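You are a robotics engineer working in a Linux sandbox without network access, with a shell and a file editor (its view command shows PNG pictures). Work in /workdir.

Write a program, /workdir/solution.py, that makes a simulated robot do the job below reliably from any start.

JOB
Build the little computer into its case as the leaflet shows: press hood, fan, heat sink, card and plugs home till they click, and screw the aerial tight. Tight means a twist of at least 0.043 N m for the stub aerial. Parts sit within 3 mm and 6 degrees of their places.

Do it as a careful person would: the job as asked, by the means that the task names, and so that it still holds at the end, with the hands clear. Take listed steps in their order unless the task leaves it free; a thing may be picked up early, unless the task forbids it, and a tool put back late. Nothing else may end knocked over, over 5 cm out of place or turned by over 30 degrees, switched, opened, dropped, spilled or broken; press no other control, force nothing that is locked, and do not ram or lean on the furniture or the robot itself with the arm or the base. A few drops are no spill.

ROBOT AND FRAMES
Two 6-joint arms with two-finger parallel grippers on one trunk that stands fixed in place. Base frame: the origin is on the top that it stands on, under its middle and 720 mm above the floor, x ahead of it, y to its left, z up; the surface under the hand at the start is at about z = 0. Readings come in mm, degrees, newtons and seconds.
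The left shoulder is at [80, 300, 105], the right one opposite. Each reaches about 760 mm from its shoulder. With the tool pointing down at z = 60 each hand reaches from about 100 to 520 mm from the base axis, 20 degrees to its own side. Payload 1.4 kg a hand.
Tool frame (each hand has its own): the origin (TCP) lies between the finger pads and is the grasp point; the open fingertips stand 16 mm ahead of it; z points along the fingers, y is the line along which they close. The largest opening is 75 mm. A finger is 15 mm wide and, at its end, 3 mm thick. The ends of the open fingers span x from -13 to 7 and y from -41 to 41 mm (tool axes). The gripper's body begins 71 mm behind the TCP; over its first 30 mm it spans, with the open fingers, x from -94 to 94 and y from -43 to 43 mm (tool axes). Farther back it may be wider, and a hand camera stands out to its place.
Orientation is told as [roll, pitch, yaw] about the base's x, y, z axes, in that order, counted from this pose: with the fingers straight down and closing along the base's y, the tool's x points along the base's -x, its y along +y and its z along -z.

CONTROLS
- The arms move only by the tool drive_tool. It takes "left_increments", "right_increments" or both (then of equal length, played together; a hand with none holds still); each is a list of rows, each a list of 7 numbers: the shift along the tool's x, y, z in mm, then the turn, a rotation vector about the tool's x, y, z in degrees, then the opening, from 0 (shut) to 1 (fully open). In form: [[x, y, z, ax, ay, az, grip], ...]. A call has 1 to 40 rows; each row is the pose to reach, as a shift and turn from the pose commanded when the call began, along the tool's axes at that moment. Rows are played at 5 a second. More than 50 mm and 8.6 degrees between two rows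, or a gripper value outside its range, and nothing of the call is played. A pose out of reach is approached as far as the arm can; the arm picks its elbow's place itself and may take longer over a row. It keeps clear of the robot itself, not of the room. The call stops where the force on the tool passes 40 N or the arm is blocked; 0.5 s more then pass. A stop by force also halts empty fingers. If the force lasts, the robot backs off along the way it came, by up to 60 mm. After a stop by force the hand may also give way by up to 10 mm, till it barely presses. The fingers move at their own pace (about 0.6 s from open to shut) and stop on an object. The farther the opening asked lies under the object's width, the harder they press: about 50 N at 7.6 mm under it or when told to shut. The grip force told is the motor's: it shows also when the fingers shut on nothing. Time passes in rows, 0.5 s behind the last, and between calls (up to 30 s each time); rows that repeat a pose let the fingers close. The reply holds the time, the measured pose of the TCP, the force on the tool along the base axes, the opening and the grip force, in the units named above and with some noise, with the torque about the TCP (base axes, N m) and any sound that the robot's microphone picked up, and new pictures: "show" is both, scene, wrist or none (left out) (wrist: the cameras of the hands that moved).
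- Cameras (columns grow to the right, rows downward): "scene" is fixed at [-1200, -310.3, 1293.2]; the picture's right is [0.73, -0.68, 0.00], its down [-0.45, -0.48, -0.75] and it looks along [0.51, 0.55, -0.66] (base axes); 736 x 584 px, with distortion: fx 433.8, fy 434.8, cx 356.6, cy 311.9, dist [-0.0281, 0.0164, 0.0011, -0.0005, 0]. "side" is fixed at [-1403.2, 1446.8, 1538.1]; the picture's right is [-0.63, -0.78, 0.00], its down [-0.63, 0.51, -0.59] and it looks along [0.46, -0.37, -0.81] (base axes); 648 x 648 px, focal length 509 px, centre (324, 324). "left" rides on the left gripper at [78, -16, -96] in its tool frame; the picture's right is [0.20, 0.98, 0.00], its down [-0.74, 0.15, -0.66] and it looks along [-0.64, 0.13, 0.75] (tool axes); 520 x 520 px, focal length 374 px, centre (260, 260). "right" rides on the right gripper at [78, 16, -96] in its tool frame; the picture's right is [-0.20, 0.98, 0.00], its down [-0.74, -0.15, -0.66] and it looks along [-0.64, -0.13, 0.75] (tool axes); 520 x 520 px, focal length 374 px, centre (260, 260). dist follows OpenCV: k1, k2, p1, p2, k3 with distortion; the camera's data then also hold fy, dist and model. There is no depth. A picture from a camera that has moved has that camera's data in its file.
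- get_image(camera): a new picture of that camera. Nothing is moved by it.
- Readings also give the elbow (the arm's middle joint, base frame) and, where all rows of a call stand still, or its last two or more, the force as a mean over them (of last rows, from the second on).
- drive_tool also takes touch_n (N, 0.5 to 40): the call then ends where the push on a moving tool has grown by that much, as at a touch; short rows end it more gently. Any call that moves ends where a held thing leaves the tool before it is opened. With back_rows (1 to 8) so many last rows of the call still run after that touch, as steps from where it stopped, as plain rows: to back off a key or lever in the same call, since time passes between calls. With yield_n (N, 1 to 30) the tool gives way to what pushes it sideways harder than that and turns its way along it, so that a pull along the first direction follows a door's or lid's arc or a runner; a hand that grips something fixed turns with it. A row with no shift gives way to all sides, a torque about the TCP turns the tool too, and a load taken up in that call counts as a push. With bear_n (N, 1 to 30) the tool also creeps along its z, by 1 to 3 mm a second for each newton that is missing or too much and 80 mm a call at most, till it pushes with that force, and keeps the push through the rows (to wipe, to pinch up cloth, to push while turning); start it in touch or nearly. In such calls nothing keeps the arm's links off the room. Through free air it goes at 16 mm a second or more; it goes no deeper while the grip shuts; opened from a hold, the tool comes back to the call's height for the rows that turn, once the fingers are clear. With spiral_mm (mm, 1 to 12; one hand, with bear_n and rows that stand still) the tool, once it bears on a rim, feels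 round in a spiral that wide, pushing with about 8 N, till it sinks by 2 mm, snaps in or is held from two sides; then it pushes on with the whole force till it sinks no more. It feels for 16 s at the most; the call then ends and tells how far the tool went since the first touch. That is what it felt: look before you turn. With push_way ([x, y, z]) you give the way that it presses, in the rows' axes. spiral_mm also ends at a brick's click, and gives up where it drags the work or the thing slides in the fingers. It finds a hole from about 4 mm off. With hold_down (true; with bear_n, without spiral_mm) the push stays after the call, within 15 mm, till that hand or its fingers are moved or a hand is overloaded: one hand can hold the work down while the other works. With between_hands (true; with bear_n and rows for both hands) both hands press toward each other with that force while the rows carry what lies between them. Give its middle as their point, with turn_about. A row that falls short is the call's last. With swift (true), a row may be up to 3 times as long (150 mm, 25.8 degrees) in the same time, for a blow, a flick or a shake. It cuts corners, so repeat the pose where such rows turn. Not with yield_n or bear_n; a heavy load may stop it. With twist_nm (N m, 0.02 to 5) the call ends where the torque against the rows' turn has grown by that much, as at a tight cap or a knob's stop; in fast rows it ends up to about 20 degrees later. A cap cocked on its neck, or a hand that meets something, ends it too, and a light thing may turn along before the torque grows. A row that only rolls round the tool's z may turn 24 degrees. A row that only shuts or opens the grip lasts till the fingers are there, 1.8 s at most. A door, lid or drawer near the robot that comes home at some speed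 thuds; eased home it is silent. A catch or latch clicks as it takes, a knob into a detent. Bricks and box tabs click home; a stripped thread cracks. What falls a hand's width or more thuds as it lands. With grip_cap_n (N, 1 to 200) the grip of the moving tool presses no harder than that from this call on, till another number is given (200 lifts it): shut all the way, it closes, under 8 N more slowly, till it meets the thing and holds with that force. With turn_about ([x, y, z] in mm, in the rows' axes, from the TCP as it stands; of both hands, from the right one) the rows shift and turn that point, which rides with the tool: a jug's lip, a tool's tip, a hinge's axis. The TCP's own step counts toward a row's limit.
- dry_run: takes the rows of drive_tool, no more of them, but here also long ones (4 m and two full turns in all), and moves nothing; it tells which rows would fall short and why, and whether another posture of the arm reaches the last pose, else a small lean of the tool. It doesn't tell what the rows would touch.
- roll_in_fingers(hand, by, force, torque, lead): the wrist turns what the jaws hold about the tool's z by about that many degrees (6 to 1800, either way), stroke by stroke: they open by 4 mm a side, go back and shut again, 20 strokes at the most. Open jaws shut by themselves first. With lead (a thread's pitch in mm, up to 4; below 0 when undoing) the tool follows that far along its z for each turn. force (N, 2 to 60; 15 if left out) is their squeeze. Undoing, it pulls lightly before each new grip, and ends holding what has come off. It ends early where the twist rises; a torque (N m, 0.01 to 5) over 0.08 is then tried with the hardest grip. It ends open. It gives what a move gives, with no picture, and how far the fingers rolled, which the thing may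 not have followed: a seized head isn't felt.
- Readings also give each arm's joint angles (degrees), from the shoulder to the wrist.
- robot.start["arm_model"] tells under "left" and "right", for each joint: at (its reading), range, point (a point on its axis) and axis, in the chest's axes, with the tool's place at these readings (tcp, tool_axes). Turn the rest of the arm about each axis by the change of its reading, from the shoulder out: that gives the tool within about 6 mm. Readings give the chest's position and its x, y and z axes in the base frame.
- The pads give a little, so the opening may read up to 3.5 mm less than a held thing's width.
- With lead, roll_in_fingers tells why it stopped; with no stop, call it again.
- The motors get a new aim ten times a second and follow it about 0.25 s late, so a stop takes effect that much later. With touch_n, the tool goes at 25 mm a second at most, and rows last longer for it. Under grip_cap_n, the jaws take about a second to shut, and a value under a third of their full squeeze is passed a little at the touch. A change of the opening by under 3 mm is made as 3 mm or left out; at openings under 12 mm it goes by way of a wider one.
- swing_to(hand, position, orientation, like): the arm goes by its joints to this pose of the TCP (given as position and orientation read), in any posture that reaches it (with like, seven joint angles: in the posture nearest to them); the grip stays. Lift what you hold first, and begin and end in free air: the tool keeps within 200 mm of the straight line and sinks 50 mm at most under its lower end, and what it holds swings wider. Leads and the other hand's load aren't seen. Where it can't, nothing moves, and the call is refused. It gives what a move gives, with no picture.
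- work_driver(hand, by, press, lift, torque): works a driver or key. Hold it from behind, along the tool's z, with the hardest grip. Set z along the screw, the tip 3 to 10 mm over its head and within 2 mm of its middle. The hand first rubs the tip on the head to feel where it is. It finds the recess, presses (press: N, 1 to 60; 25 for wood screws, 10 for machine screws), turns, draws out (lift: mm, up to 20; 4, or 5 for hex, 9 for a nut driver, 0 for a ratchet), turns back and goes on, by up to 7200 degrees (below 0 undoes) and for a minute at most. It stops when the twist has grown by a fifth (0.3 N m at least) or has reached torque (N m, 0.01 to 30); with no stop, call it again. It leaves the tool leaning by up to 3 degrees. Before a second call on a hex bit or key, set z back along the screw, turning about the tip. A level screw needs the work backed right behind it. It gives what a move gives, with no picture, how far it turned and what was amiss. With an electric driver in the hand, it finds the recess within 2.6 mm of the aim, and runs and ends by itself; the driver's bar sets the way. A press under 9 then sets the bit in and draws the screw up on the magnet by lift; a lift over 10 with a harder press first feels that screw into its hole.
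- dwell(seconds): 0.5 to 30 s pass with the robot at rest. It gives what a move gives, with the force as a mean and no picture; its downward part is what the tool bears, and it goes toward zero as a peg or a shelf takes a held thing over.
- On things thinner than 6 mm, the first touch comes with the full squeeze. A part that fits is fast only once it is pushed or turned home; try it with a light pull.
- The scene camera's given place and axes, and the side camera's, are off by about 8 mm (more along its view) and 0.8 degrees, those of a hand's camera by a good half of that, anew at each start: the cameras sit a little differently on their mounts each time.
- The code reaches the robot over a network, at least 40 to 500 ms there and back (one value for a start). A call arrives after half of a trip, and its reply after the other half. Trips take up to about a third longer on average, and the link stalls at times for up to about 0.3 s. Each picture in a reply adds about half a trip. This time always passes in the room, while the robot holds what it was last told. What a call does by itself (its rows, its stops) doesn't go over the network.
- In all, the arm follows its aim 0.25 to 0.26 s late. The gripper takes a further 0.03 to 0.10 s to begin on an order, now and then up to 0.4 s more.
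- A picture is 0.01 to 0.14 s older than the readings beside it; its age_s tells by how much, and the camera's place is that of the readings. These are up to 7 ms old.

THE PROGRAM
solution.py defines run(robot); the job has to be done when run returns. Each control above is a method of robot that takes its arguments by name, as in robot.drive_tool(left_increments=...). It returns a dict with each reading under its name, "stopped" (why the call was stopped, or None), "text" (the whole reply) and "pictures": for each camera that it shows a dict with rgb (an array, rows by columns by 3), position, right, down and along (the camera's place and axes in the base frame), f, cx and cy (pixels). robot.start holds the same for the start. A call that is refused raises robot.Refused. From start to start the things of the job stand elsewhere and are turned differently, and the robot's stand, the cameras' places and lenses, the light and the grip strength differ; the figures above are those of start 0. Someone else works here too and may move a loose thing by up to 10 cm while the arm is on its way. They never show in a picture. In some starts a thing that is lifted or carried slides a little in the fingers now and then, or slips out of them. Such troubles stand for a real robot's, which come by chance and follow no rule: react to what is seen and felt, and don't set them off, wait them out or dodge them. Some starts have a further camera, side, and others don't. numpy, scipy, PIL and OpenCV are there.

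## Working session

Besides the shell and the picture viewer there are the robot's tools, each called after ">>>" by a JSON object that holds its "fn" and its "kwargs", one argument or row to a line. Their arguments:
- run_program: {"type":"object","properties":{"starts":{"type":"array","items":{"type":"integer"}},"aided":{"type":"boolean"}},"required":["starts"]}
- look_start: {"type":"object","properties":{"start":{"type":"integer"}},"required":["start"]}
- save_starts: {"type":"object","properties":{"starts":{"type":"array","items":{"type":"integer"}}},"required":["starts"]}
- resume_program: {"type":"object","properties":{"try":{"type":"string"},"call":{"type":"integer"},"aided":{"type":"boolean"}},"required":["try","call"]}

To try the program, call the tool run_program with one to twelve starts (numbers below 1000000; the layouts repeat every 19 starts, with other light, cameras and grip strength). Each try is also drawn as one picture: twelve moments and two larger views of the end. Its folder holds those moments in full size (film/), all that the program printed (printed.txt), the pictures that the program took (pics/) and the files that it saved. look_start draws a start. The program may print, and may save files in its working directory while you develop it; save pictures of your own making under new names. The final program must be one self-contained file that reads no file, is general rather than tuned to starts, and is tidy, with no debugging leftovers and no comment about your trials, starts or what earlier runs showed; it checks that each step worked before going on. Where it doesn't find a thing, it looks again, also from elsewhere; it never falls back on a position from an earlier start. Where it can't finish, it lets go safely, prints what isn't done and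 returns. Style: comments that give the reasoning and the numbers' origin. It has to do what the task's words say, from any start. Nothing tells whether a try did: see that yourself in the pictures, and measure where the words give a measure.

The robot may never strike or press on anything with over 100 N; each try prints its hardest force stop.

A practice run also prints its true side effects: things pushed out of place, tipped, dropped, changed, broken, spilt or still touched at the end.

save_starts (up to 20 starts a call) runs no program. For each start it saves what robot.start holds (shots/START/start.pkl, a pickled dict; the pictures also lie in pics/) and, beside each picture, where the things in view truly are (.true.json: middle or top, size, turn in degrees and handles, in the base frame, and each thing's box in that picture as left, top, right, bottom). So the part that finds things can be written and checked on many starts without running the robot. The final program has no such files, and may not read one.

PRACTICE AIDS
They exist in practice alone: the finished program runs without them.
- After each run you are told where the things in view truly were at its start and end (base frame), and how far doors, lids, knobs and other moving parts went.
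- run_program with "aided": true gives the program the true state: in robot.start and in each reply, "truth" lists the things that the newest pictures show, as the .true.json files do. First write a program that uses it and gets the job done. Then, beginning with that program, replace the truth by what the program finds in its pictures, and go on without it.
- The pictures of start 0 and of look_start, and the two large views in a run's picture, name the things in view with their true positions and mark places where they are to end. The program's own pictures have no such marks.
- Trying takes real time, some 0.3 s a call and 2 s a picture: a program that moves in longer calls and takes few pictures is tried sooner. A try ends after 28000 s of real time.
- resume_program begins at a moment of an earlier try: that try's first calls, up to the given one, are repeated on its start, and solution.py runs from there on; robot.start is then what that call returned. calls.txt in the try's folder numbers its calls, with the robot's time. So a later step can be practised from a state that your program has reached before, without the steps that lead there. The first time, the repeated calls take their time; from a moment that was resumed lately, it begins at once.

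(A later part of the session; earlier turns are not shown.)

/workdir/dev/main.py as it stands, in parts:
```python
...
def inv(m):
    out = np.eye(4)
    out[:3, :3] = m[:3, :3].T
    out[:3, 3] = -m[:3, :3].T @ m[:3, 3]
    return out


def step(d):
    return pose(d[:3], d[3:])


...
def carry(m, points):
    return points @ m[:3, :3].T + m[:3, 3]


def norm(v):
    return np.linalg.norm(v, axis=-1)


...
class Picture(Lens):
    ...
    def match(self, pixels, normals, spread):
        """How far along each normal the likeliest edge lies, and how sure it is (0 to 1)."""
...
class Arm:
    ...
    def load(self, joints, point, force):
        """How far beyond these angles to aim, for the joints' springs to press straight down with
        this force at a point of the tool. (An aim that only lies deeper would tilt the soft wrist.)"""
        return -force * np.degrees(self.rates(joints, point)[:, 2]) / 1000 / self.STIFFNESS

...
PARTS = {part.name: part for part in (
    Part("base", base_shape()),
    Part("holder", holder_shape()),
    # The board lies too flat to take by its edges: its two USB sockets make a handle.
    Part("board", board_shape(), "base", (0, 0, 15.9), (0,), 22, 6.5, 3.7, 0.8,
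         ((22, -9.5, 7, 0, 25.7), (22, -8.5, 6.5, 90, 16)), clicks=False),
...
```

```bash
cd /workdir/runs; grep -h 'DIPPED hood' 02[5-8]_*/verbose.txt 031_*/verbose.txt | awk '{print}' | sed 's/.*\] \[//' | awk '{print $3}' | sort -n | uniq -c | tr '\n' ';'; echo; grep -n 'DIPPED hood\|see .* hood' 031_start243/verbose.txt | sed -n 14,30p | cut -c1-120;  grep -v '^   see\|^   sight' 031_start243/verbose.txt | awk '/Trouble with the hood/{f=1} f' | head -40 | cut -c1-190;  grep -v '^   see\|^   sight' 031_start237/verbose.txt | awk '/aeri_done/{f=1} f' | head -40 | cut -c1-160
```

```text
      1 1.2;      2 1.4;      1 1.5;      2 1.6;      1 1.7;      5 1.8;      1 1.9;      7 2.1;      5 2.2;      1 2.3;      3 2.5;      1 2.6;      2 2.7;      2 2.9;      1 3.;      1 3.2;      2 3.3;      1 3.4;      1 3.6;      1 3.9;      1 4.8;      1 5.6;      1 6.2;      1 6.4;      1 6.9;      1 7.4;      1 10.6;      2 13.1;      1 13.6;      3 13.7;      1 13.8;      1 14.;
269:   see 233 hood 0.54 px 2950 innov [-0.15  0.01 -3.09 -0.14 -0.27 -0.56] own [0. 0. 0. 0. 0. 0.] 0.17s 
271:  DIPPED hood [0. 0.] [ 0.7 -0.2  6.4  0.  -0.3 -0.1]
275:   see 235 hood 0.53 px 3059 innov [-0.22  0.06 -3.04 -0.05 -0.19 -0.57] own [0. 0. 0. 0. 0. 0.] 0.17s 
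280:   see 238 hood 0.53 px 3059 innov [-0.21  0.02 -3.06 -0.11 -0.18 -0.56] own [0. 0. 0. 0. 0. 0.] 0.17s 
285:   see 240 hood 0.54 px 2961 innov [-0.96  0.   -2.86 -0.17  1.04 -0.53] own [0. 0. 0. 0. 0. 0.] 0.16s 
287:  DIPPED hood [0. 0.] [ 1.4 -0.3  5.6 -0.5 -0.4  0. ]
291:   see 242 hood 0.52 px 3073 innov [-1.01  0.08 -2.8  -0.02  1.09 -0.57] own [0. 0. 0. 0. 0. 0.] 0.17s 
296:   see 245 hood 0.53 px 3072 innov [-0.99  0.05 -2.83 -0.08  1.07 -0.54] own [0. 0. 0. 0. 0. 0.] 0.16s 
301:   see 248 hood 0.52 px 3071 innov [-0.9   0.04 -2.84 -0.09  0.91 -0.56] own [0. 0. 0. 0. 0. 0.] 0.16s 
306:   see 250 hood 0.52 px 3072 innov [-0.73  0.01 -2.9  -0.13  0.64 -0.56] own [0. 0. 0. 0. 0. 0.] 0.16s 
308:  DIPPED hood [1. 0.] [-1.3  2.1 13.1  0.9  0.2 -0.2]
312:   see 252 hood 0.52 px 3070 innov [-0.74  0.04 -2.89 -0.08  0.65 -0.56] own [0. 0. 0. 0. 0. 0.] 0.16s 
317:   see 255 hood 0.52 px 3071 innov [-0.75  0.04 -2.88 -0.06  0.66 -0.59] own [0. 0. 0. 0. 0. 0.] 0.16s 
322:   see 258 hood 0.53 px 3071 innov [-0.74  0.05 -2.87 -0.06  0.65 -0.57] own [0. 0. 0. 0. 0. 0.] 0.16s 
327:   see 260 hood 0.52 px 3070 innov [-0.7   0.05 -2.88 -0.05  0.59 -0.56] own [0. 0. 0. 0. 0. 0.] 0.16s 
329:  DIPPED hood [-1.  0.] [ 1.2  2.4 13.1  0.6  0.2 -0.1]
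333:   see 262 hood 0.51 px 3071 innov [-0.71  0.04 -2.88 -0.06  0.58 -0.58] own [0. 0. 0. 0. 0. 0.] 0.16s 
Trouble with the hood: the hood does not go in.
  set down 2 [-0.1  1.5  4.   0.1  0.4  0. ] 10.5
  relaxed [1.0, 0.7, 1.2]
SWAY 0.7
PLAN hood right 58.7 0 base 0.0
  hover [  5.29   5.56 -36.5   -0.74   0.13   0.66] [ 0.46 -0.25 -0.1   0.17 -0.76  0.33]
  hover [ 0.41  0.19 -2.03  0.19 -0.18  0.15] [-0.11 -0.39  0.14 -0.02  0.02  0.07]
  down [ 0.45  0.24 -0.25  0.06  0.13  0.14] [ 0.02 -0.08  0.09  0.12  0.02  0.01] [-0.1, 0.6, 2.2]
  lifted 58.1 [-0.55  0.11 -0.03 -0.13  0.25  0.1 ] [-0.16  0.63  0.05 -0.05  0.   -0.07]
STATE 422 hood_picked t 399.5 cpu 48.7
  offset hood [-1.64  3.21 50.16  0.29 -0.34  0.46] [True, None] True [-0.32  0.26 -0.01 -0.55  0.35 -0.64] [2.5, 1.2, 1.4] 403.8
  miss [ 2.55 -5.04  1.06 -8.03 -4.    0.38]
  offset hood [ 0.61  1.17 22.06 -0.67  0.05 -0.26] [True, True] True [-0.13  0.79 -0.59  0.32 -0.26 -0.01] [0.1, -1.5, 1.8] 406.3
  miss [ 2.3  -2.34  0.22 -3.49 -1.17 -0.3 ]
  offset hood [-0.65  1.2  13.35  0.99  0.32  0.42] [True, True] True [ 0.16 -0.18 -0.05  0.14  0.33 -0.05] [0.3, -1.1, 2.2] 408.7
  miss [ 0.05 -0.21  0.07 -0.07 -0.15  0.41]
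  offset hood [ 0.02 -0.26  3.21 -0.47 -0.42  0.45] [True, True] True [ 0.16 -0.18 -0.05  0.14  0.33 -0.05] [-1.2, 0.2, 3.5] 411.0
  DIPPED hood [0. 0.] [ 0.  -0.3  3.2 -0.5 -0.4  0.4]
   [437 drive_tool t=415.1] None ['heard: snap']
  press 20 [-1.0, 0.5, 22.5] [ 0.   0.1  0.6 -0.6 -0.3 -0. ]
  relaxed [-2.9, -0.6, 1.4]
  settled hood True [ 0.1  0.4  1.3  1.9  0.  -0. ]
STATE 442 hood_done t 419.9 cpu 50.6
SWAY 0.7
PLAN fan right 34 0 hood -5.0
  hover [ -1.84  -2.09 -64.67   0.55   0.28   0.02] [ 0.18 -0.31 -0.4   0.47 -0.55  0.21]
  hover [ 1.36 -1.58  2.22  0.37  0.19  0.37] [-0.11  0.01  0.62 -0.29  0.47  0.21]
  hover [-0.6   0.17 -1.26 -0.03  0.32 -0.27] [-0.03  0.34 -0.5   0.43 -0.13 -0.36]
  down [-0.41  0.66 -0.51 -0.19  0.17  0.13] [-0.    0.11 -0.18  0.14 -0.11  0.04] [-0.5, -1.7, 2.2]
  lifted 33.3 [-0.16 -0.04 -0.33 -0.01 -0.29 -0.33] [-0.13  0.01  0.02 -0.19 -0.01 -0.03]
STATE 465 fan_picked t 438.7 cpu 52.1
  offset fan [ 1.19  1.85 43.49 -0.07 -0.53  0.16] [True, True, True] True [-0.54 -0.29 -0.05  0.03  0.16 -0.61] [-0.1, 1.8, 2.0] 442.3
  miss [-2.47  0.41  1.04 -2.52  7.34  0.11]
  offset fan [ 0.94  0.35 20.14  0.27  0.05 -0.18] [True, True, True] True [ 0.09  0.15  0.04 -0.32 -0.24  0.04] [0.1, -0.6, 2.0] 444.9
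  miss [-1.17 -0.36  0.39 -0.67  3.12 -0.2 ]
  offset fan [ 1.21  1.5  11.12  0.53 -0.69 -0.17] [True, True, False] True [ 0.05  0.22 -0.58  0.49 -0.19  0.23] [0.1, -0.9, 1.7] 447.4
  miss [ 0.28  1.2   0.14  0.15  0.51 -0.18]
  offset fan [-0.57  0.57  9.85  0.37 -0.97  0.01] [True, True, True] True [ 0.11 -0.34  0.37 -0.08 -0.01  0.08] [1.1, -1.1, 2.0] 449.9
  miss [-1.32  0.32  0.11  0.08 -0.03  0.01]
  offset fan [ 0.72  1.06  7.85  0.26 -0.94 -0.19] [True, True, False] True [ 0.15  0.12  0.3  -0.45  0.04  0.35] [-0.6, -0.8, 1.9] 452.5
STATE 429 aeri_done t 328.9 cpu 48.4
  hover [ 1.77  2.71 -9.62  0.57 -0.89  1.14] [-0.07  0.78 -0.15  0.39  0.   -0.14]
  hover [-0.13 -0.02 -3.02  0.58 -0.18  0.07] [-0.04 -0.39 -0.18 -0.02 -0.08  0.15]
  down [-0.06  0.52 -0.99  0.23 -0.05  0.03] [ 0.06 -0.28  0.28 -0.28 -0.01  0.06] [-0.2, -0.5, 2.0]
  stroke 0 0.02 24.4 [2.3, 6.1, 1.8]
  back [ 0.3 -0.2  2.7 -0.7  0.  -0.1] [ 0.14  0.56 -0.34  0.17  0.24 -0.23] [26.3 17.9 11.5]
  stroke 20 0.03 9.7 [3.4, 3.4, 2.8]
  back [ 1.   0.4  0.6 -0.2  0.  -0.1] [-0.1   0.14 -0.08  0.07  0.07 -0.27] [26.4 17.9 11.2]
  stroke 20 0.04 9.9 [2.6, 3.2, 4.7]
  back [-0.9  0.   0.3  0.1 -0.2  0. ] [ 0.19 -0.07  0.1  -0.28  0.16  0.14] [26.4 17.8 11.2]
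  stroke 20 0.01 9.7 [2.9, 4.0, 3.9]
  back [ 1.4  0.1  0.2 -0.1 -0.   0.1] [-0.16  0.09 -0.05 -0.03  0.17 -0.09] [26.6 17.7 10.8]
  stroke 20 0.02 9.9 [2.1, 4.7, 3.6]
  back [-0.1  0.9 -0.6 -0.1  0.1  0. ] [ 0.11 -0.06  0.03  0.13  0.17  0.13] [26.6 17.7 10.4]
  stroke 20 0.06 9.9 [2.7, 3.4, 4.8]
  back [ 0.3  1.3 -0.6 -0.1 -0.2  0.3] [-0.03 -0.17  0.01  0.1  -0.14  0.16] [26.7 17.7 10.3]
  stroke 20 0.06 9.9 [2.2, 4.1, 4.1]
  back [ 1.2  0.7  0.9 -0.1 -0.   0.1] [-0.13 -0.03  0.21 -0.2   0.12 -0.16] [26.8 17.7  9.9]
  stroke 20 0.15 9.9 [3.6, 3.4, 4.2]
  back [ 0.6 -0.3  0.1 -0.   0.2 -0.3] [ 0.1   0.12 -0.08 -0.06  0.36 -0.24] [26.9 17.7  9.8]
   [503 drive_tool t=471.4] stopped in row 24 (right hand): the held thing left the tool; the commanded pose is now the measured one ['stopped in row 24 (right 
  stroke 20 -0.04 0.0 [-0.2, -0.7, -0.5]
  back [ 0.9  0.3  1.7 -0.4  0.3 -0.7] [ 0.12  0.25  0.1  -0.04  0.54 -0.73] [26.9 17.7 10.1]
  stroke 20 0.19 9.9 [2.7, 3.5, 3.3]
  back [-0.5  1.  -0.1 -0.2 -0.2  0.2] [ 0.09  0.06 -0.14  0.23 -0.11  0.26] [27.  17.7  9.8]
   [519 drive_tool t=502.9] stopped in row 24 (right hand): the held thing left the tool; the commanded pose is now the measured one ['stopped in row 24 (right 
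  stroke 20 -0.06 0.0 [-0.7, 0.1, -0.8]
  back [ 0.6  1.2  1.1 -0.3  0.3 -0.9] [ 0.15 -0.03  0.32 -0.04  0.49 -0.8 ] [26.9 17.7 10. ]
   [527 drive_tool t=519.3] stopped in row 24 (right hand): the held thing left the tool; the commanded pose is now the measured one ['stopped in row 24 (right 
  stroke 20 -0.01 0.0 [0.1, -0.3, 0.6]
   [529 drive_tool t=520.0] stopped in row 1 (right hand): the held thing left the tool; the commanded pose is now the measured one ['stopped in row 1 (right ha
  back [ 2.  -0.3  1.9 -0.3  0.5 -0.2] [-0.02  0.39 -0.01 -0.17  0.7  -0.28] [27.  17.7 10.1]
  stroke 20 0.16 9.9 [3.2, 4.0, 3.8]
  back [-0.5  1.2  0.2 -0.1 -0.4  0.3] [-0.02 -0.11  0.14 -0.04 -0.09  0.17] [27.  17.7  9.8]
   [543 drive_tool t=549.6] stopped in row 22 (right hand): the held thing left the tool; the commanded pose is now the measured one ['stopped in row 22 (right 
  stroke 40 -0.02 0.0 [-0.6, 0.1, -0.9]
  back [-0.4  1.6  1.1 -0.5  0.3 -1.8] [ 0.34 -0.09  0.4   0.16  0.43 -1.53] [27.1 17.7 10.1]
   [551 drive_tool t=564.9] stopped in row 22 (right hand): the held thing left the tool; the commanded pose is now the measured one ['stopped in row 22 (right 
  stroke 40 -0.05 0.0 [-0.2, -1.6, -0.8]
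Trouble with the aerial: a move was refused: row 3 steps farther than a row can; nothing moved.
```

View /workdir/runs/031_start243/film.png

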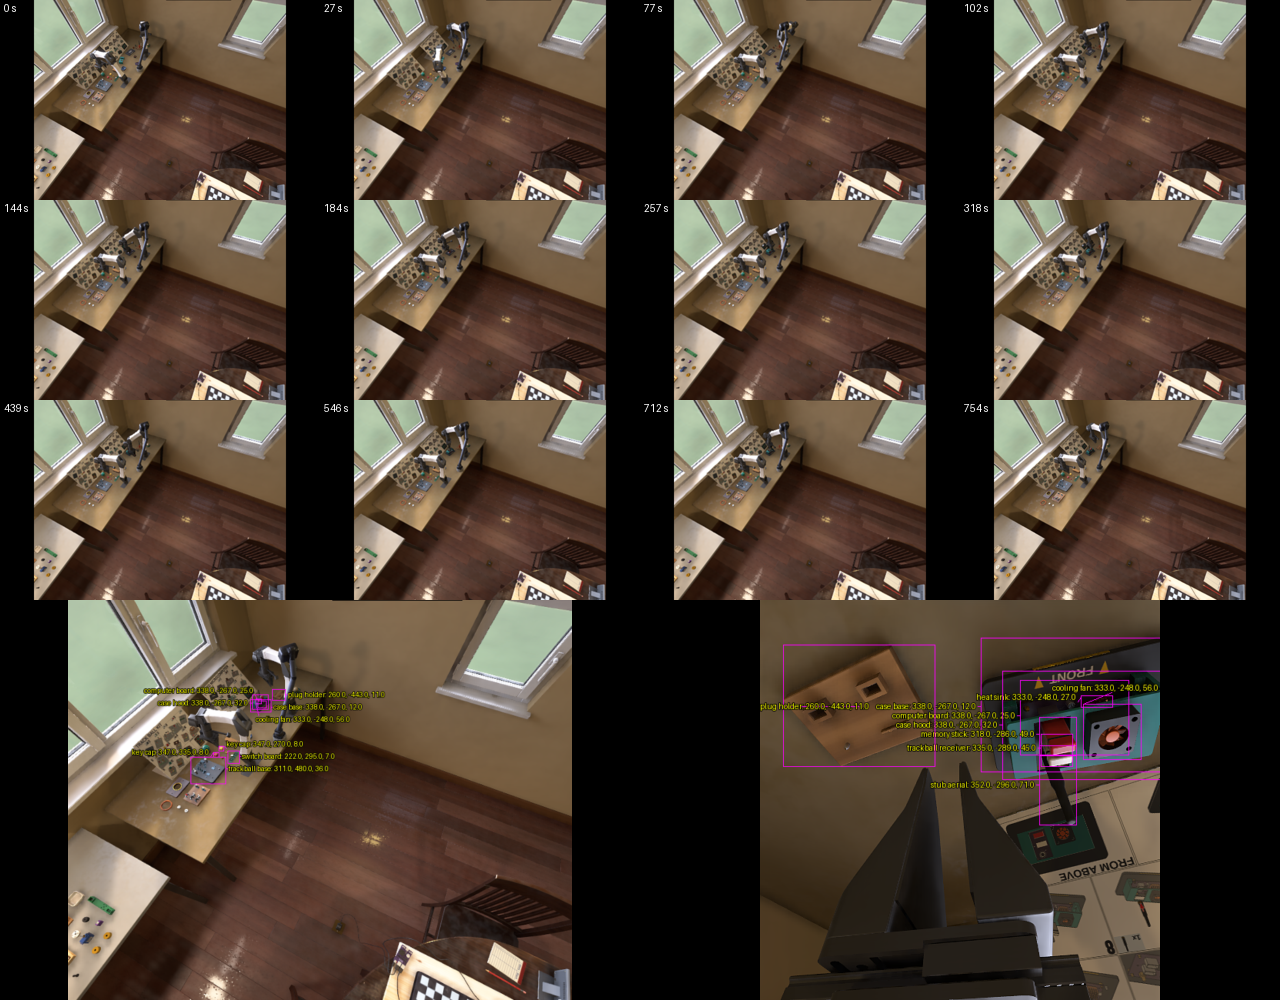

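```bash
cd /workdir/dev; cat > _t.py <<'EOF'
import glob,re,numpy as np,collections
out=collections.defaultdict(list)
for f in sorted(glob.glob('/workdir/runs/02[78]_*/verbose.txt')+glob.glob('/workdir/runs/031_*/verbose.txt')):
    for l in open(f):
        m=re.match(r'   see (\d+) (.+?) (\d\.\d\d) px (\d+) innov \[(.*?)\] own \[(.*?)\]',l)
        if not m or 'FAIL' in l or 'HIDDEN' in l: continue
        own=np.array(m[6].split(),float)
        if np.abs(own).max()==0 and m[2] not in('base','holder'):
            out[m[2]].append((np.array(m[5].split(),float),float(m[3]),f.split('/')[-2],int(m[1])))
for k,v in out.items():
    d=np.array([x[0] for x in v]); n=np.linalg.norm(d[:,:3],axis=1)
    print(k,len(v),'pct',np.percentile(n,[50,80,90,95,99]).round(2),'score',np.percentile([x[1] for x in v],[5,50,95]))
    big=collections.defaultdict(list)
    for x,nn in zip(v,n):
        if nn>1.2: big[x[2]].append(x)
    for r,xs in big.items(): print('    ',r,len(xs),[x[3] for x in xs][:6],xs[len(xs)//2][0],xs[len(xs)//2][1])
EOF
python _t.py
```

```text
board 359 pct [0.31 0.48 0.61 0.86 1.5 ] score [0.519 0.63  0.72 ]
     027_start201 1 [75] [-0.12  0.38 -1.23 -1.54  0.06 -0.15] 0.66
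     027_start202 2 [988, 991] [-0.23  0.09  1.2   2.27  1.46  0.12] 0.72
     027_start210 3 [99, 102, 202] [-0.05 -1.08 -2.19 -3.98  0.16 -0.03] 0.54
     028_start218 1 [726] [-0.49 -0.31 -1.19 -0.12  0.07 -0.07] 0.6
     028_start220 5 [525, 547, 554, 586, 615] [ 0.52 -1.02  0.86  0.05 -0.21 -0.27] 0.59
heat sink 235 pct [0.39 0.65 0.89 1.17 2.07] score [0.49  0.58  0.693]
     027_start202 1 [1060] [ 0.08 -0.77 -0.96  0.04  0.14 -0.11] 0.55
     027_start204 1 [117] [-0.16  0.73  1.06 -0.32  0.1   0.06] 0.54
     028_start216 3 [123, 126, 129] [ 0.3  -0.84 -0.93 -0.43 -0.31  0.42] 0.5
     031_start236 6 [174, 177, 180, 183, 186, 188] [ 0.21 -0.07 -2.06 -0.24 -1.54  0.47] 0.66
card 292 pct [0.56 1.12 1.54 1.73 1.87] score [0.4955 0.6    0.7   ]
     027_start201 5 [162, 165, 168, 171, 174] [ 0.16  0.77 -1.06  0.09  0.27  0.3 ] 0.67
     027_start202 1 [1209] [ 0.22 -0.8  -1.22  0.79  0.28 -0.29] 0.69
     027_start204 1 [194] [ 0.81  0.47  1.09  0.41  0.15 -0.97] 0.63
     027_start207 6 [161, 164, 167, 170, 173, 176] [ 0.12 -0.83 -1.12 -0.1  -0.16  0.05] 0.64
     027_start209 2 [208, 223] [ 0.19 -0.8  -0.98  0.12  0.57 -0.59] 0.48
     028_start214 6 [167, 170, 173, 176, 179, 182] [ 0.13  0.6  -1.04  0.52 -0.17  0.06] 0.56
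     028_start217 1 [158] [ 0.15 -0.67 -0.99  0.26  0.16 -0.11] 0.66
     028_start222 3 [318, 321, 324] [ 0.18 -0.81 -1.14 -0.03 -0.06 -0.1 ] 0.62
     031_start246 27 [152, 155, 158, 161, 164, 167] [-1.79  0.5   0.37  0.12 -0.49 -0.36] 0.59
hood 634 pct [0.3  0.67 2.98 3.62 3.67] score [0.52 0.66 0.8 ]
     028_start217 5 [202, 205, 208, 211, 213] [ 1.44 -0.03 -2.88 -0.13  0.82 -0.02] 0.62
     031_start236 2 [707, 709] [-1.15 -0.06  0.62  0.17  0.03  0.01] 0.73
     031_start239 1 [489] [ 0.04 -1.35  0.8  -0.23 -0.34  0.17] 0.83
     031_start242 1 [601] [-0.36  2.14  0.44  0.18 -0.15 -0.08] 0.65
     031_start243 63 [222, 225, 228, 231, 233, 235] [-0.63 -0.15 -3.59 -0.39  0.44 -0.59] 0.52
     031_start244 1 [551] [-1.32 -0.59 -0.58  0.06  0.14  0.41] 0.7
     031_start246 1 [548] [ 1.3  -0.71  0.18 -0.13 -0.09  0.17] 0.71
fan 215 pct [0.55 0.97 1.09 1.3  2.42] score [0.627 0.74  0.83 ]
     027_start203 5 [404, 407, 410, 414, 417] [ 0.87 -0.07 -2.59 -0.07 -3.73  0.08] 0.76
     028_start216 3 [436, 439, 441] [-0.76 -0.54 -1.21 -0.47 -0.25  0.51] 0.62
     031_start239 8 [259, 262, 265, 268, 271, 274] [ 0.21  0.81  1.29  0.18  0.14 -0.07] 0.79
     031_start246 1 [331] [ 0.74 -0.25 -1.05 -0.28 -0.45 -0.11] 0.69
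aerial 326 pct [1.05 1.39 1.58 1.7  1.85] score [0.41 0.57 0.7 ]
     027_start200 5 [406, 409, 412, 415, 419] [-0.48  0.75  0.88  0.56 -0.74  2.44] 0.5
     027_start201 1 [323] [ 0.75 -0.69  0.78 -0.74  0.24 -0.2 ] 0.58
     027_start202 5 [1337, 1341, 1344, 1347, 1350] [-0.65  0.69  0.83  0.67 -0.19  1.48] 0.62
     027_start204 3 [459, 468, 472] [ 0.43 -1.11  0.78 -0.29  0.69  0.99] 0.51
     027_start205 4 [339, 342, 345, 348] [-0.91 -0.36  0.87 -0.48  0.33 -3.69] 0.54
     027_start207 1 [361] [ 0.75 -0.67  0.74 -0.61 -0.13 -0.99] 0.69
     027_start208 4 [598, 601, 604, 608] [-1.06 -0.33  1.12 -0.68  0.06  2.73] 0.59
     027_start209 1 [348] [ 1.19  0.24  0.34  0.46 -0.7   1.41] 0.66
     027_start211 1 [353] [ 1.19  0.17  0.7   0.46 -0.4   0.64] 0.63
     028_start213 4 [306, 312, 320, 322] [ 0.78 -0.65  1.22 -0.56  0.23  0.66] 0.62
     028_start215 10 [352, 355, 358, 361, 373, 376] [ 0.66 -1.19 -0.14 -1.37 -0.47 -0.98] 0.72
     028_start216 1 [480] [ 1.31 -0.06 -0.2   0.12 -1.37  1.71] 0.57
     028_start218 27 [601, 624, 627, 630, 633, 635] [ 0.55 -0.32  1.31 -0.22  0.67  0.68] 0.4
     028_start221 7 [631, 634, 637, 640, 643, 645] [-1.08 -0.05  1.31 -0.3   0.22  2.4 ] 0.62
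     028_start222 4 [440, 446, 452, 454] [ 0.52  0.55  1.06  0.12 -0.6  -1.14] 0.52
     028_start223 3 [341, 361, 363] [-0.72  0.13  1.05 -0.09  0.26  2.  ] 0.5
     031_start235 5 [524, 527, 530, 533, 544] [ 1.3  -0.93  0.89 -0.98 -0.12 -3.53] 0.65
     031_start237 3 [419, 422, 426] [-0.41 -0.73  0.99 -0.69  0.84  1.88] 0.52
     031_start238 5 [472, 478, 481, 483, 485] [-0.96  0.84  1.22  0.81  0.62  0.95] 0.58
     031_start240 6 [1558, 1561, 1564, 1567, 1569, 1571] [-1.23 -0.04  1.22 -0.08  0.14  0.74] 0.53
     031_start241 1 [421] [-0.4   1.02  1.32  0.05  0.35  3.44] 0.55
     031_start242 4 [429, 432, 440, 442] [ 0.05 -0.9   0.87 -0.2   0.37 -1.  ] 0.57
     031_start243 2 [521, 530] [-0.95  0.45  0.76  0.23  0.41  2.33] 0.52
     031_start245 7 [349, 352, 355, 358, 361, 367] [ 1.57  0.21  0.82  0.47 -0.11 -3.09] 0.69
receiver 355 pct [0.69 1.33 1.82 2.06 2.36] score [0.54 0.65 0.77]
     027_start201 5 [552, 555, 558, 561, 564] [-0.19  1.79 -0.46  0.82  0.47  0.47] 0.65
     027_start203 24 [569, 581, 585, 588, 591, 594] [ 0.2   0.67 -1.44  0.03 -0.1   0.07] 0.63
     027_start204 1 [609] [-0.18 -0.79  1.06 -0.15  0.21  0.56] 0.73
     027_start209 2 [485, 488] [ 0.75  1.09 -0.55 -0.18  0.01 -1.  ] 0.62
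     028_start216 2 [633, 639] [ 0.34 -1.68  0.4  -0.39 -0.94 -1.28] 0.58
     028_start218 1 [909] [-0.31 -1.04  0.76  0.03  0.49  0.37] 0.55
     028_start220 31 [439, 452, 458, 461, 470, 472] [-0.24 -2.13  0.52 -0.54  0.56 -0.44] 0.67
     031_start239 5 [483, 486, 489, 492, 495] [-0.16 -0.69 -2.13 -0.73  0.61  1.1 ] 0.62
     031_start243 6 [658, 661, 664, 667, 673, 676] [-0.13 -1.09  0.86 -0.07 -0.06  0.32] 0.68
     031_start244 1 [562] [-1.04 -0.42  0.48  0.21  1.13  0.73] 0.63
stick 342 pct [0.64 0.95 1.7  2.21 6.16] score [0.6005 0.73   0.8   ]
     027_start204 19 [652, 655, 775, 778, 781, 784] [ 0.64  5.6  -2.51  2.79 -0.02  0.07] 0.63
     028_start215 2 [633, 643] [ 0.32 -1.15  0.41 -0.28 -0.52  0.16] 0.61
     028_start217 5 [523, 533, 546, 556, 575] [-0.31  1.3   0.79  0.42  0.2  -0.25] 0.73
     028_start220 1 [621] [ 0.32 -1.4   0.89 -0.03  0.14 -0.1 ] 0.68
     031_start236 18 [651, 654, 657, 660, 663, 666] [ 0.1   1.37  1.47  0.5   0.28 -0.57] 0.75
     031_start242 1 [601] [-0.82  0.7   1.39 -0.16  0.58  0.06] 0.75
```

```bash
cd /workdir/dev; cat rec.py rp.py | head -90; cat > _t.py <<'EOF'
import glob,re,numpy as np,collections,pickle
from main import *
import rp
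out=collections.defaultdict(list)
for f in sorted(glob.glob('/workdir/runs/02[78]_*/verbose.txt')+glob.glob('/workdir/runs/031_*/verbose.txt')):
    rows=[]
    for l in open(f):
        m=re.match(r'   see (\d+) (.+?) (\d\.\d\d) px (\d+) innov (\[.*?\]|None) own \[(.*?)\]',l)
        if m: rows.append((m,l))
    L=[]
    with open(f.replace('verbose.txt','log.pkl'),'rb') as h:
        while True:
            try: L.append(pickle.load(h))
            except EOFError: break
    fits=[x for x in L if 'info' in str(x.keys() if isinstance(x,dict) else x[-1].keys() if isinstance(x[-1],dict) else '')]
    if f==sorted(glob.glob('/workdir/runs/027_*/verbose.txt'))[0]: print(type(L[0]),len(fits),len(rows), [ (type(x)) for x in L[0]] if not isinstance(L[0],dict) else L[0].keys())
    break
EOF
python _t.py
```

```text
"""Development recorder: wraps the robot, keeps every call and reply."""
import pickle,os,time
class Rec:
    def __init__(s,robot,name='log.pkl'):
        s._r=robot; s.start=robot.start; s.Refused=robot.Refused
        s.f=open(name,'wb'); s.put('start',{},robot.start); s.n=0
    def put(s,*a): pickle.dump(a,s.f); s.f.flush()
    def note(s,tag,**kw): s.put('note',dict(tag=tag),kw)
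    def __getattr__(s,n):
        fn=getattr(s._r,n)
        def call(**kw):
            r=fn(**kw); s.n+=1; s.put(n,kw,r); return r
        return call
def load(p):
    out=[]
    with open(p,'rb') as f:
        while True:
            try: out.append(pickle.load(f))
            except Exception: break
    return out
import sys,pickle,os; sys.path.insert(0,'/workdir/dev')
from viz import *; from rec import load
import main
def calls(run):
    L=load(f'/workdir/runs/{run}/log.pkl'); return [None]+[e for e in L[1:] if e[0]!='note'],L
def state(run,fn):
    job=Job.__new__(Job); job.__dict__.update(pickle.load(open(f'/workdir/runs/{run}/{fn}','rb'))); return job
def feed(job,side,rep):
    job.arms[side].read(rep); return job.picture(side)
<class 'tuple'> 322 322 [<class 'str'>, <class 'dict'>, <class 'dict'>]
```

```bash
cd /workdir/dev; cat > _t.py <<'EOF'
import glob,re,numpy as np,collections,pickle
from main import *
from rec import load
out=collections.defaultdict(list)
for f in sorted(glob.glob('/workdir/runs/02[78]_*/verbose.txt')+glob.glob('/workdir/runs/031_*/verbose.txt')):
    rows=[]
    for l in open(f):
        m=re.match(r'   see (\d+) (.+?) (\d\.\d\d) px (\d+) innov (\[.*?\]|None) own \[(.*?)\]',l)
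        if m: rows.append((m,l))
    fits=[e[2] for e in load(f.replace('verbose.txt','log.pkl')) if e[0]=='note' and e[1]['tag']=='fit']
    if len(fits)!=len(rows): print('skip',f); continue
    for (m,l),ft in zip(rows,fits):
        if 'FAIL' in l or 'HIDDEN' in l or m[5]=='None' or m[2] in('base','holder'): continue
        if np.abs(np.array(m[6].split(),float)).max()>0 or norm(ft['at'][:3,3])>175 : continue
        at=ft['at']@inv(step(np.array(m[5][1:-1].split(),float)))
        P=lambda a:(lambda p:374*p[:,:2]/p[:,2:])(carry(a,PARTS[m[2]].shape.sparse))
        out[m[2]].append((norm(P(at)-P(ft['at'])).mean(),float(m[3]),f.split('/')[-2],int(m[1]),m[5]))
for k,v in out.items():
    n=np.array([x[0] for x in v])
    print(k,len(v),'pct',np.percentile(n,[50,80,90,95,99]).round(2))
    big=collections.defaultdict(list)
    for x in v:
        if x[0]>1.3: big[x[2]].append(x)
    for r,xs in big.items(): x=xs[len(xs)//2]; print('    ',r,len(xs),[x[3] for x in xs][:4],round(x[0],1),x[1],x[4])
EOF
python _t.py
```

```text
board 289 pct [0.33 0.48 0.61 0.8  2.22]
     027_start201 3 [72, 75, 78] 1.6 0.66 [-0.12  0.38 -1.23 -1.54  0.06 -0.15]
     027_start202 2 [988, 991] 1.9 0.72 [-0.23  0.09  1.2   2.27  1.46  0.12]
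     027_start210 3 [99, 102, 202] 4.2 0.54 [-0.05 -1.08 -2.19 -3.98  0.16 -0.03]
     028_start221 2 [242, 245] 2.0 0.67 [-0.29  0.42  0.59  3.03  1.49  0.  ]
heat sink 235 pct [0.21 0.35 0.46 0.57 3.45]
     031_start236 6 [174, 177, 180, 183] 3.4 0.66 [ 0.21 -0.07 -2.06 -0.24 -1.54  0.47]
card 292 pct [0.39 0.6  1.12 3.76 3.89]
     028_start221 1 [515] 1.5 0.6 [ 0.26 -0.66 -0.09 -0.59 -0.17 -0.24]
     031_start246 27 [152, 155, 158, 161] 3.8 0.59 [-1.79  0.5   0.37  0.12 -0.49 -0.36]
hood 443 pct [0.51 0.9  6.43 6.6  7.94]
     027_start208 1 [509] 1.3 0.61 [ 0.47 -0.04 -0.04  0.09 -0.01  0.16]
     028_start217 5 [202, 205, 208, 211] 8.4 0.62 [ 1.44 -0.03 -2.88 -0.13  0.82 -0.02]
     028_start219 5 [1140, 1208, 1861, 1864] 2.4 0.77 [ 0.38 -0.08  0.29 -0.14 -1.3   0.09]
     031_start243 63 [222, 225, 228, 231] 6.6 0.52 [-0.63 -0.15 -3.59 -0.39  0.44 -0.59]
fan 215 pct [0.37 0.54 0.64 0.76 3.49]
     027_start203 3 [404, 407, 410] 3.9 0.74 [ 0.75 -0.15 -2.47 -0.13 -3.59 -0.02]
aerial 263 pct [0.96 1.45 1.62 1.85 2.01]
     027_start200 4 [406, 409, 412, 415] 1.5 0.5 [-0.48  0.75  0.88  0.56 -0.74  2.44]
     027_start201 1 [323] 1.4 0.58 [ 0.75 -0.69  0.78 -0.74  0.24 -0.2 ]
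     027_start202 1 [1347] 1.3 0.63 [-0.65  0.71  0.8   0.66 -0.28  3.32]
     027_start208 1 [604] 1.3 0.59 [-1.06 -0.33  1.12 -0.68  0.06  2.73]
     028_start214 1 [299] 1.4 0.57 [-0.72  0.85  0.3   1.02  0.42  0.25]
     028_start215 25 [336, 339, 342, 348] 2.0 0.69 [ 0.68 -1.13 -0.2  -1.33 -0.51 -0.99]
     028_start216 3 [480, 483, 499] 1.3 0.51 [ 0.66 -0.17 -0.3   0.05 -1.13  3.  ]
     028_start218 1 [700] 1.6 0.4 [ 1.67 -0.61  1.43 -0.37  0.13  0.84]
     028_start222 2 [449, 456] 1.5 0.54 [ 0.47  0.73  0.54 -0.29 -0.68 -0.68]
     031_start235 8 [527, 530, 533, 536] 1.7 0.63 [ 0.32 -0.79  0.84 -0.91  0.42 -4.3 ]
     031_start238 4 [472, 481, 483, 485] 1.6 0.57 [-0.85  0.67  1.02  0.71  0.57  1.  ]
     031_start241 6 [424, 427, 430, 433] 1.6 0.57 [-0.47  0.14  0.68  0.15  0.6   1.44]
     031_start243 3 [527, 533, 536] 1.4 0.51 [ 0.3   0.04  0.89 -0.09 -0.51  2.81]
     031_start244 4 [368, 371, 378, 381] 1.4 0.66 [ 0.35  0.32 -0.42  0.45 -0.25  1.5 ]
     031_start245 4 [355, 358, 361, 367] 1.5 0.71 [ 1.58  0.22  0.83  0.48 -0.08 -3.15]
receiver 330 pct [0.66 1.09 1.32 1.58 2.22]
     027_start203 5 [625, 648, 674, 746] 1.3 0.61 [ 0.08 -1.55  1.81 -0.9  -0.07  0.45]
     027_start209 2 [485, 488] 1.6 0.62 [ 0.75  1.09 -0.55 -0.18  0.01 -1.  ]
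     028_start214 2 [428, 431] 1.8 0.45 [ 0.4   0.29 -0.45  0.09  0.9   0.46]
     028_start216 3 [633, 636, 639] 1.4 0.56 [-0.5   0.72 -0.07  0.95  0.05 -0.24]
     028_start220 8 [503, 509, 512, 531] 1.3 0.66 [-0.35 -1.98  0.53 -0.38  0.68 -0.65]
     028_start223 1 [513] 1.3 0.6 [ 0.94  0.45 -0.51  0.14 -0.84 -0.12]
     031_start235 4 [674, 677, 680, 682] 1.4 0.67 [ 0.06 -0.48  0.38 -0.09 -1.25 -0.07]
     031_start236 10 [577, 580, 583, 586] 2.3 0.66 [-0.77  0.3  -0.09 -0.15 -0.05  0.24]
     031_start238 1 [598] 1.4 0.67 [-0.15  0.47 -0.56  0.06 -0.63 -0.03]
     031_start244 1 [562] 1.3 0.63 [-1.04 -0.42  0.48  0.21  1.13  0.73]
stick 226 pct [0.44 0.82 1.1  1.42 1.73]
     028_start216 1 [687] 1.4 0.75 [-0.32 -0.93  0.16 -0.34  0.91 -0.02]
     028_start222 1 [642] 1.3 0.6 [ 0.59  0.53 -0.21  0.41 -1.45  0.19]
     028_start223 1 [570] 1.4 0.57 [-0.48 -0.47  0.34 -0.01  1.45  0.04]
     031_start235 1 [717] 1.5 0.77 [-0.91 -0.35 -0.07 -0.08  0.82  0.83]
     031_start236 10 [651, 654, 657, 660] 1.6 0.74 [-0.09  1.16  1.61  0.03  0.48 -0.65]
     031_start239 1 [555] 2.0 0.53 [-1.01  0.16 -0.06  0.18  0.47  0.51]
```

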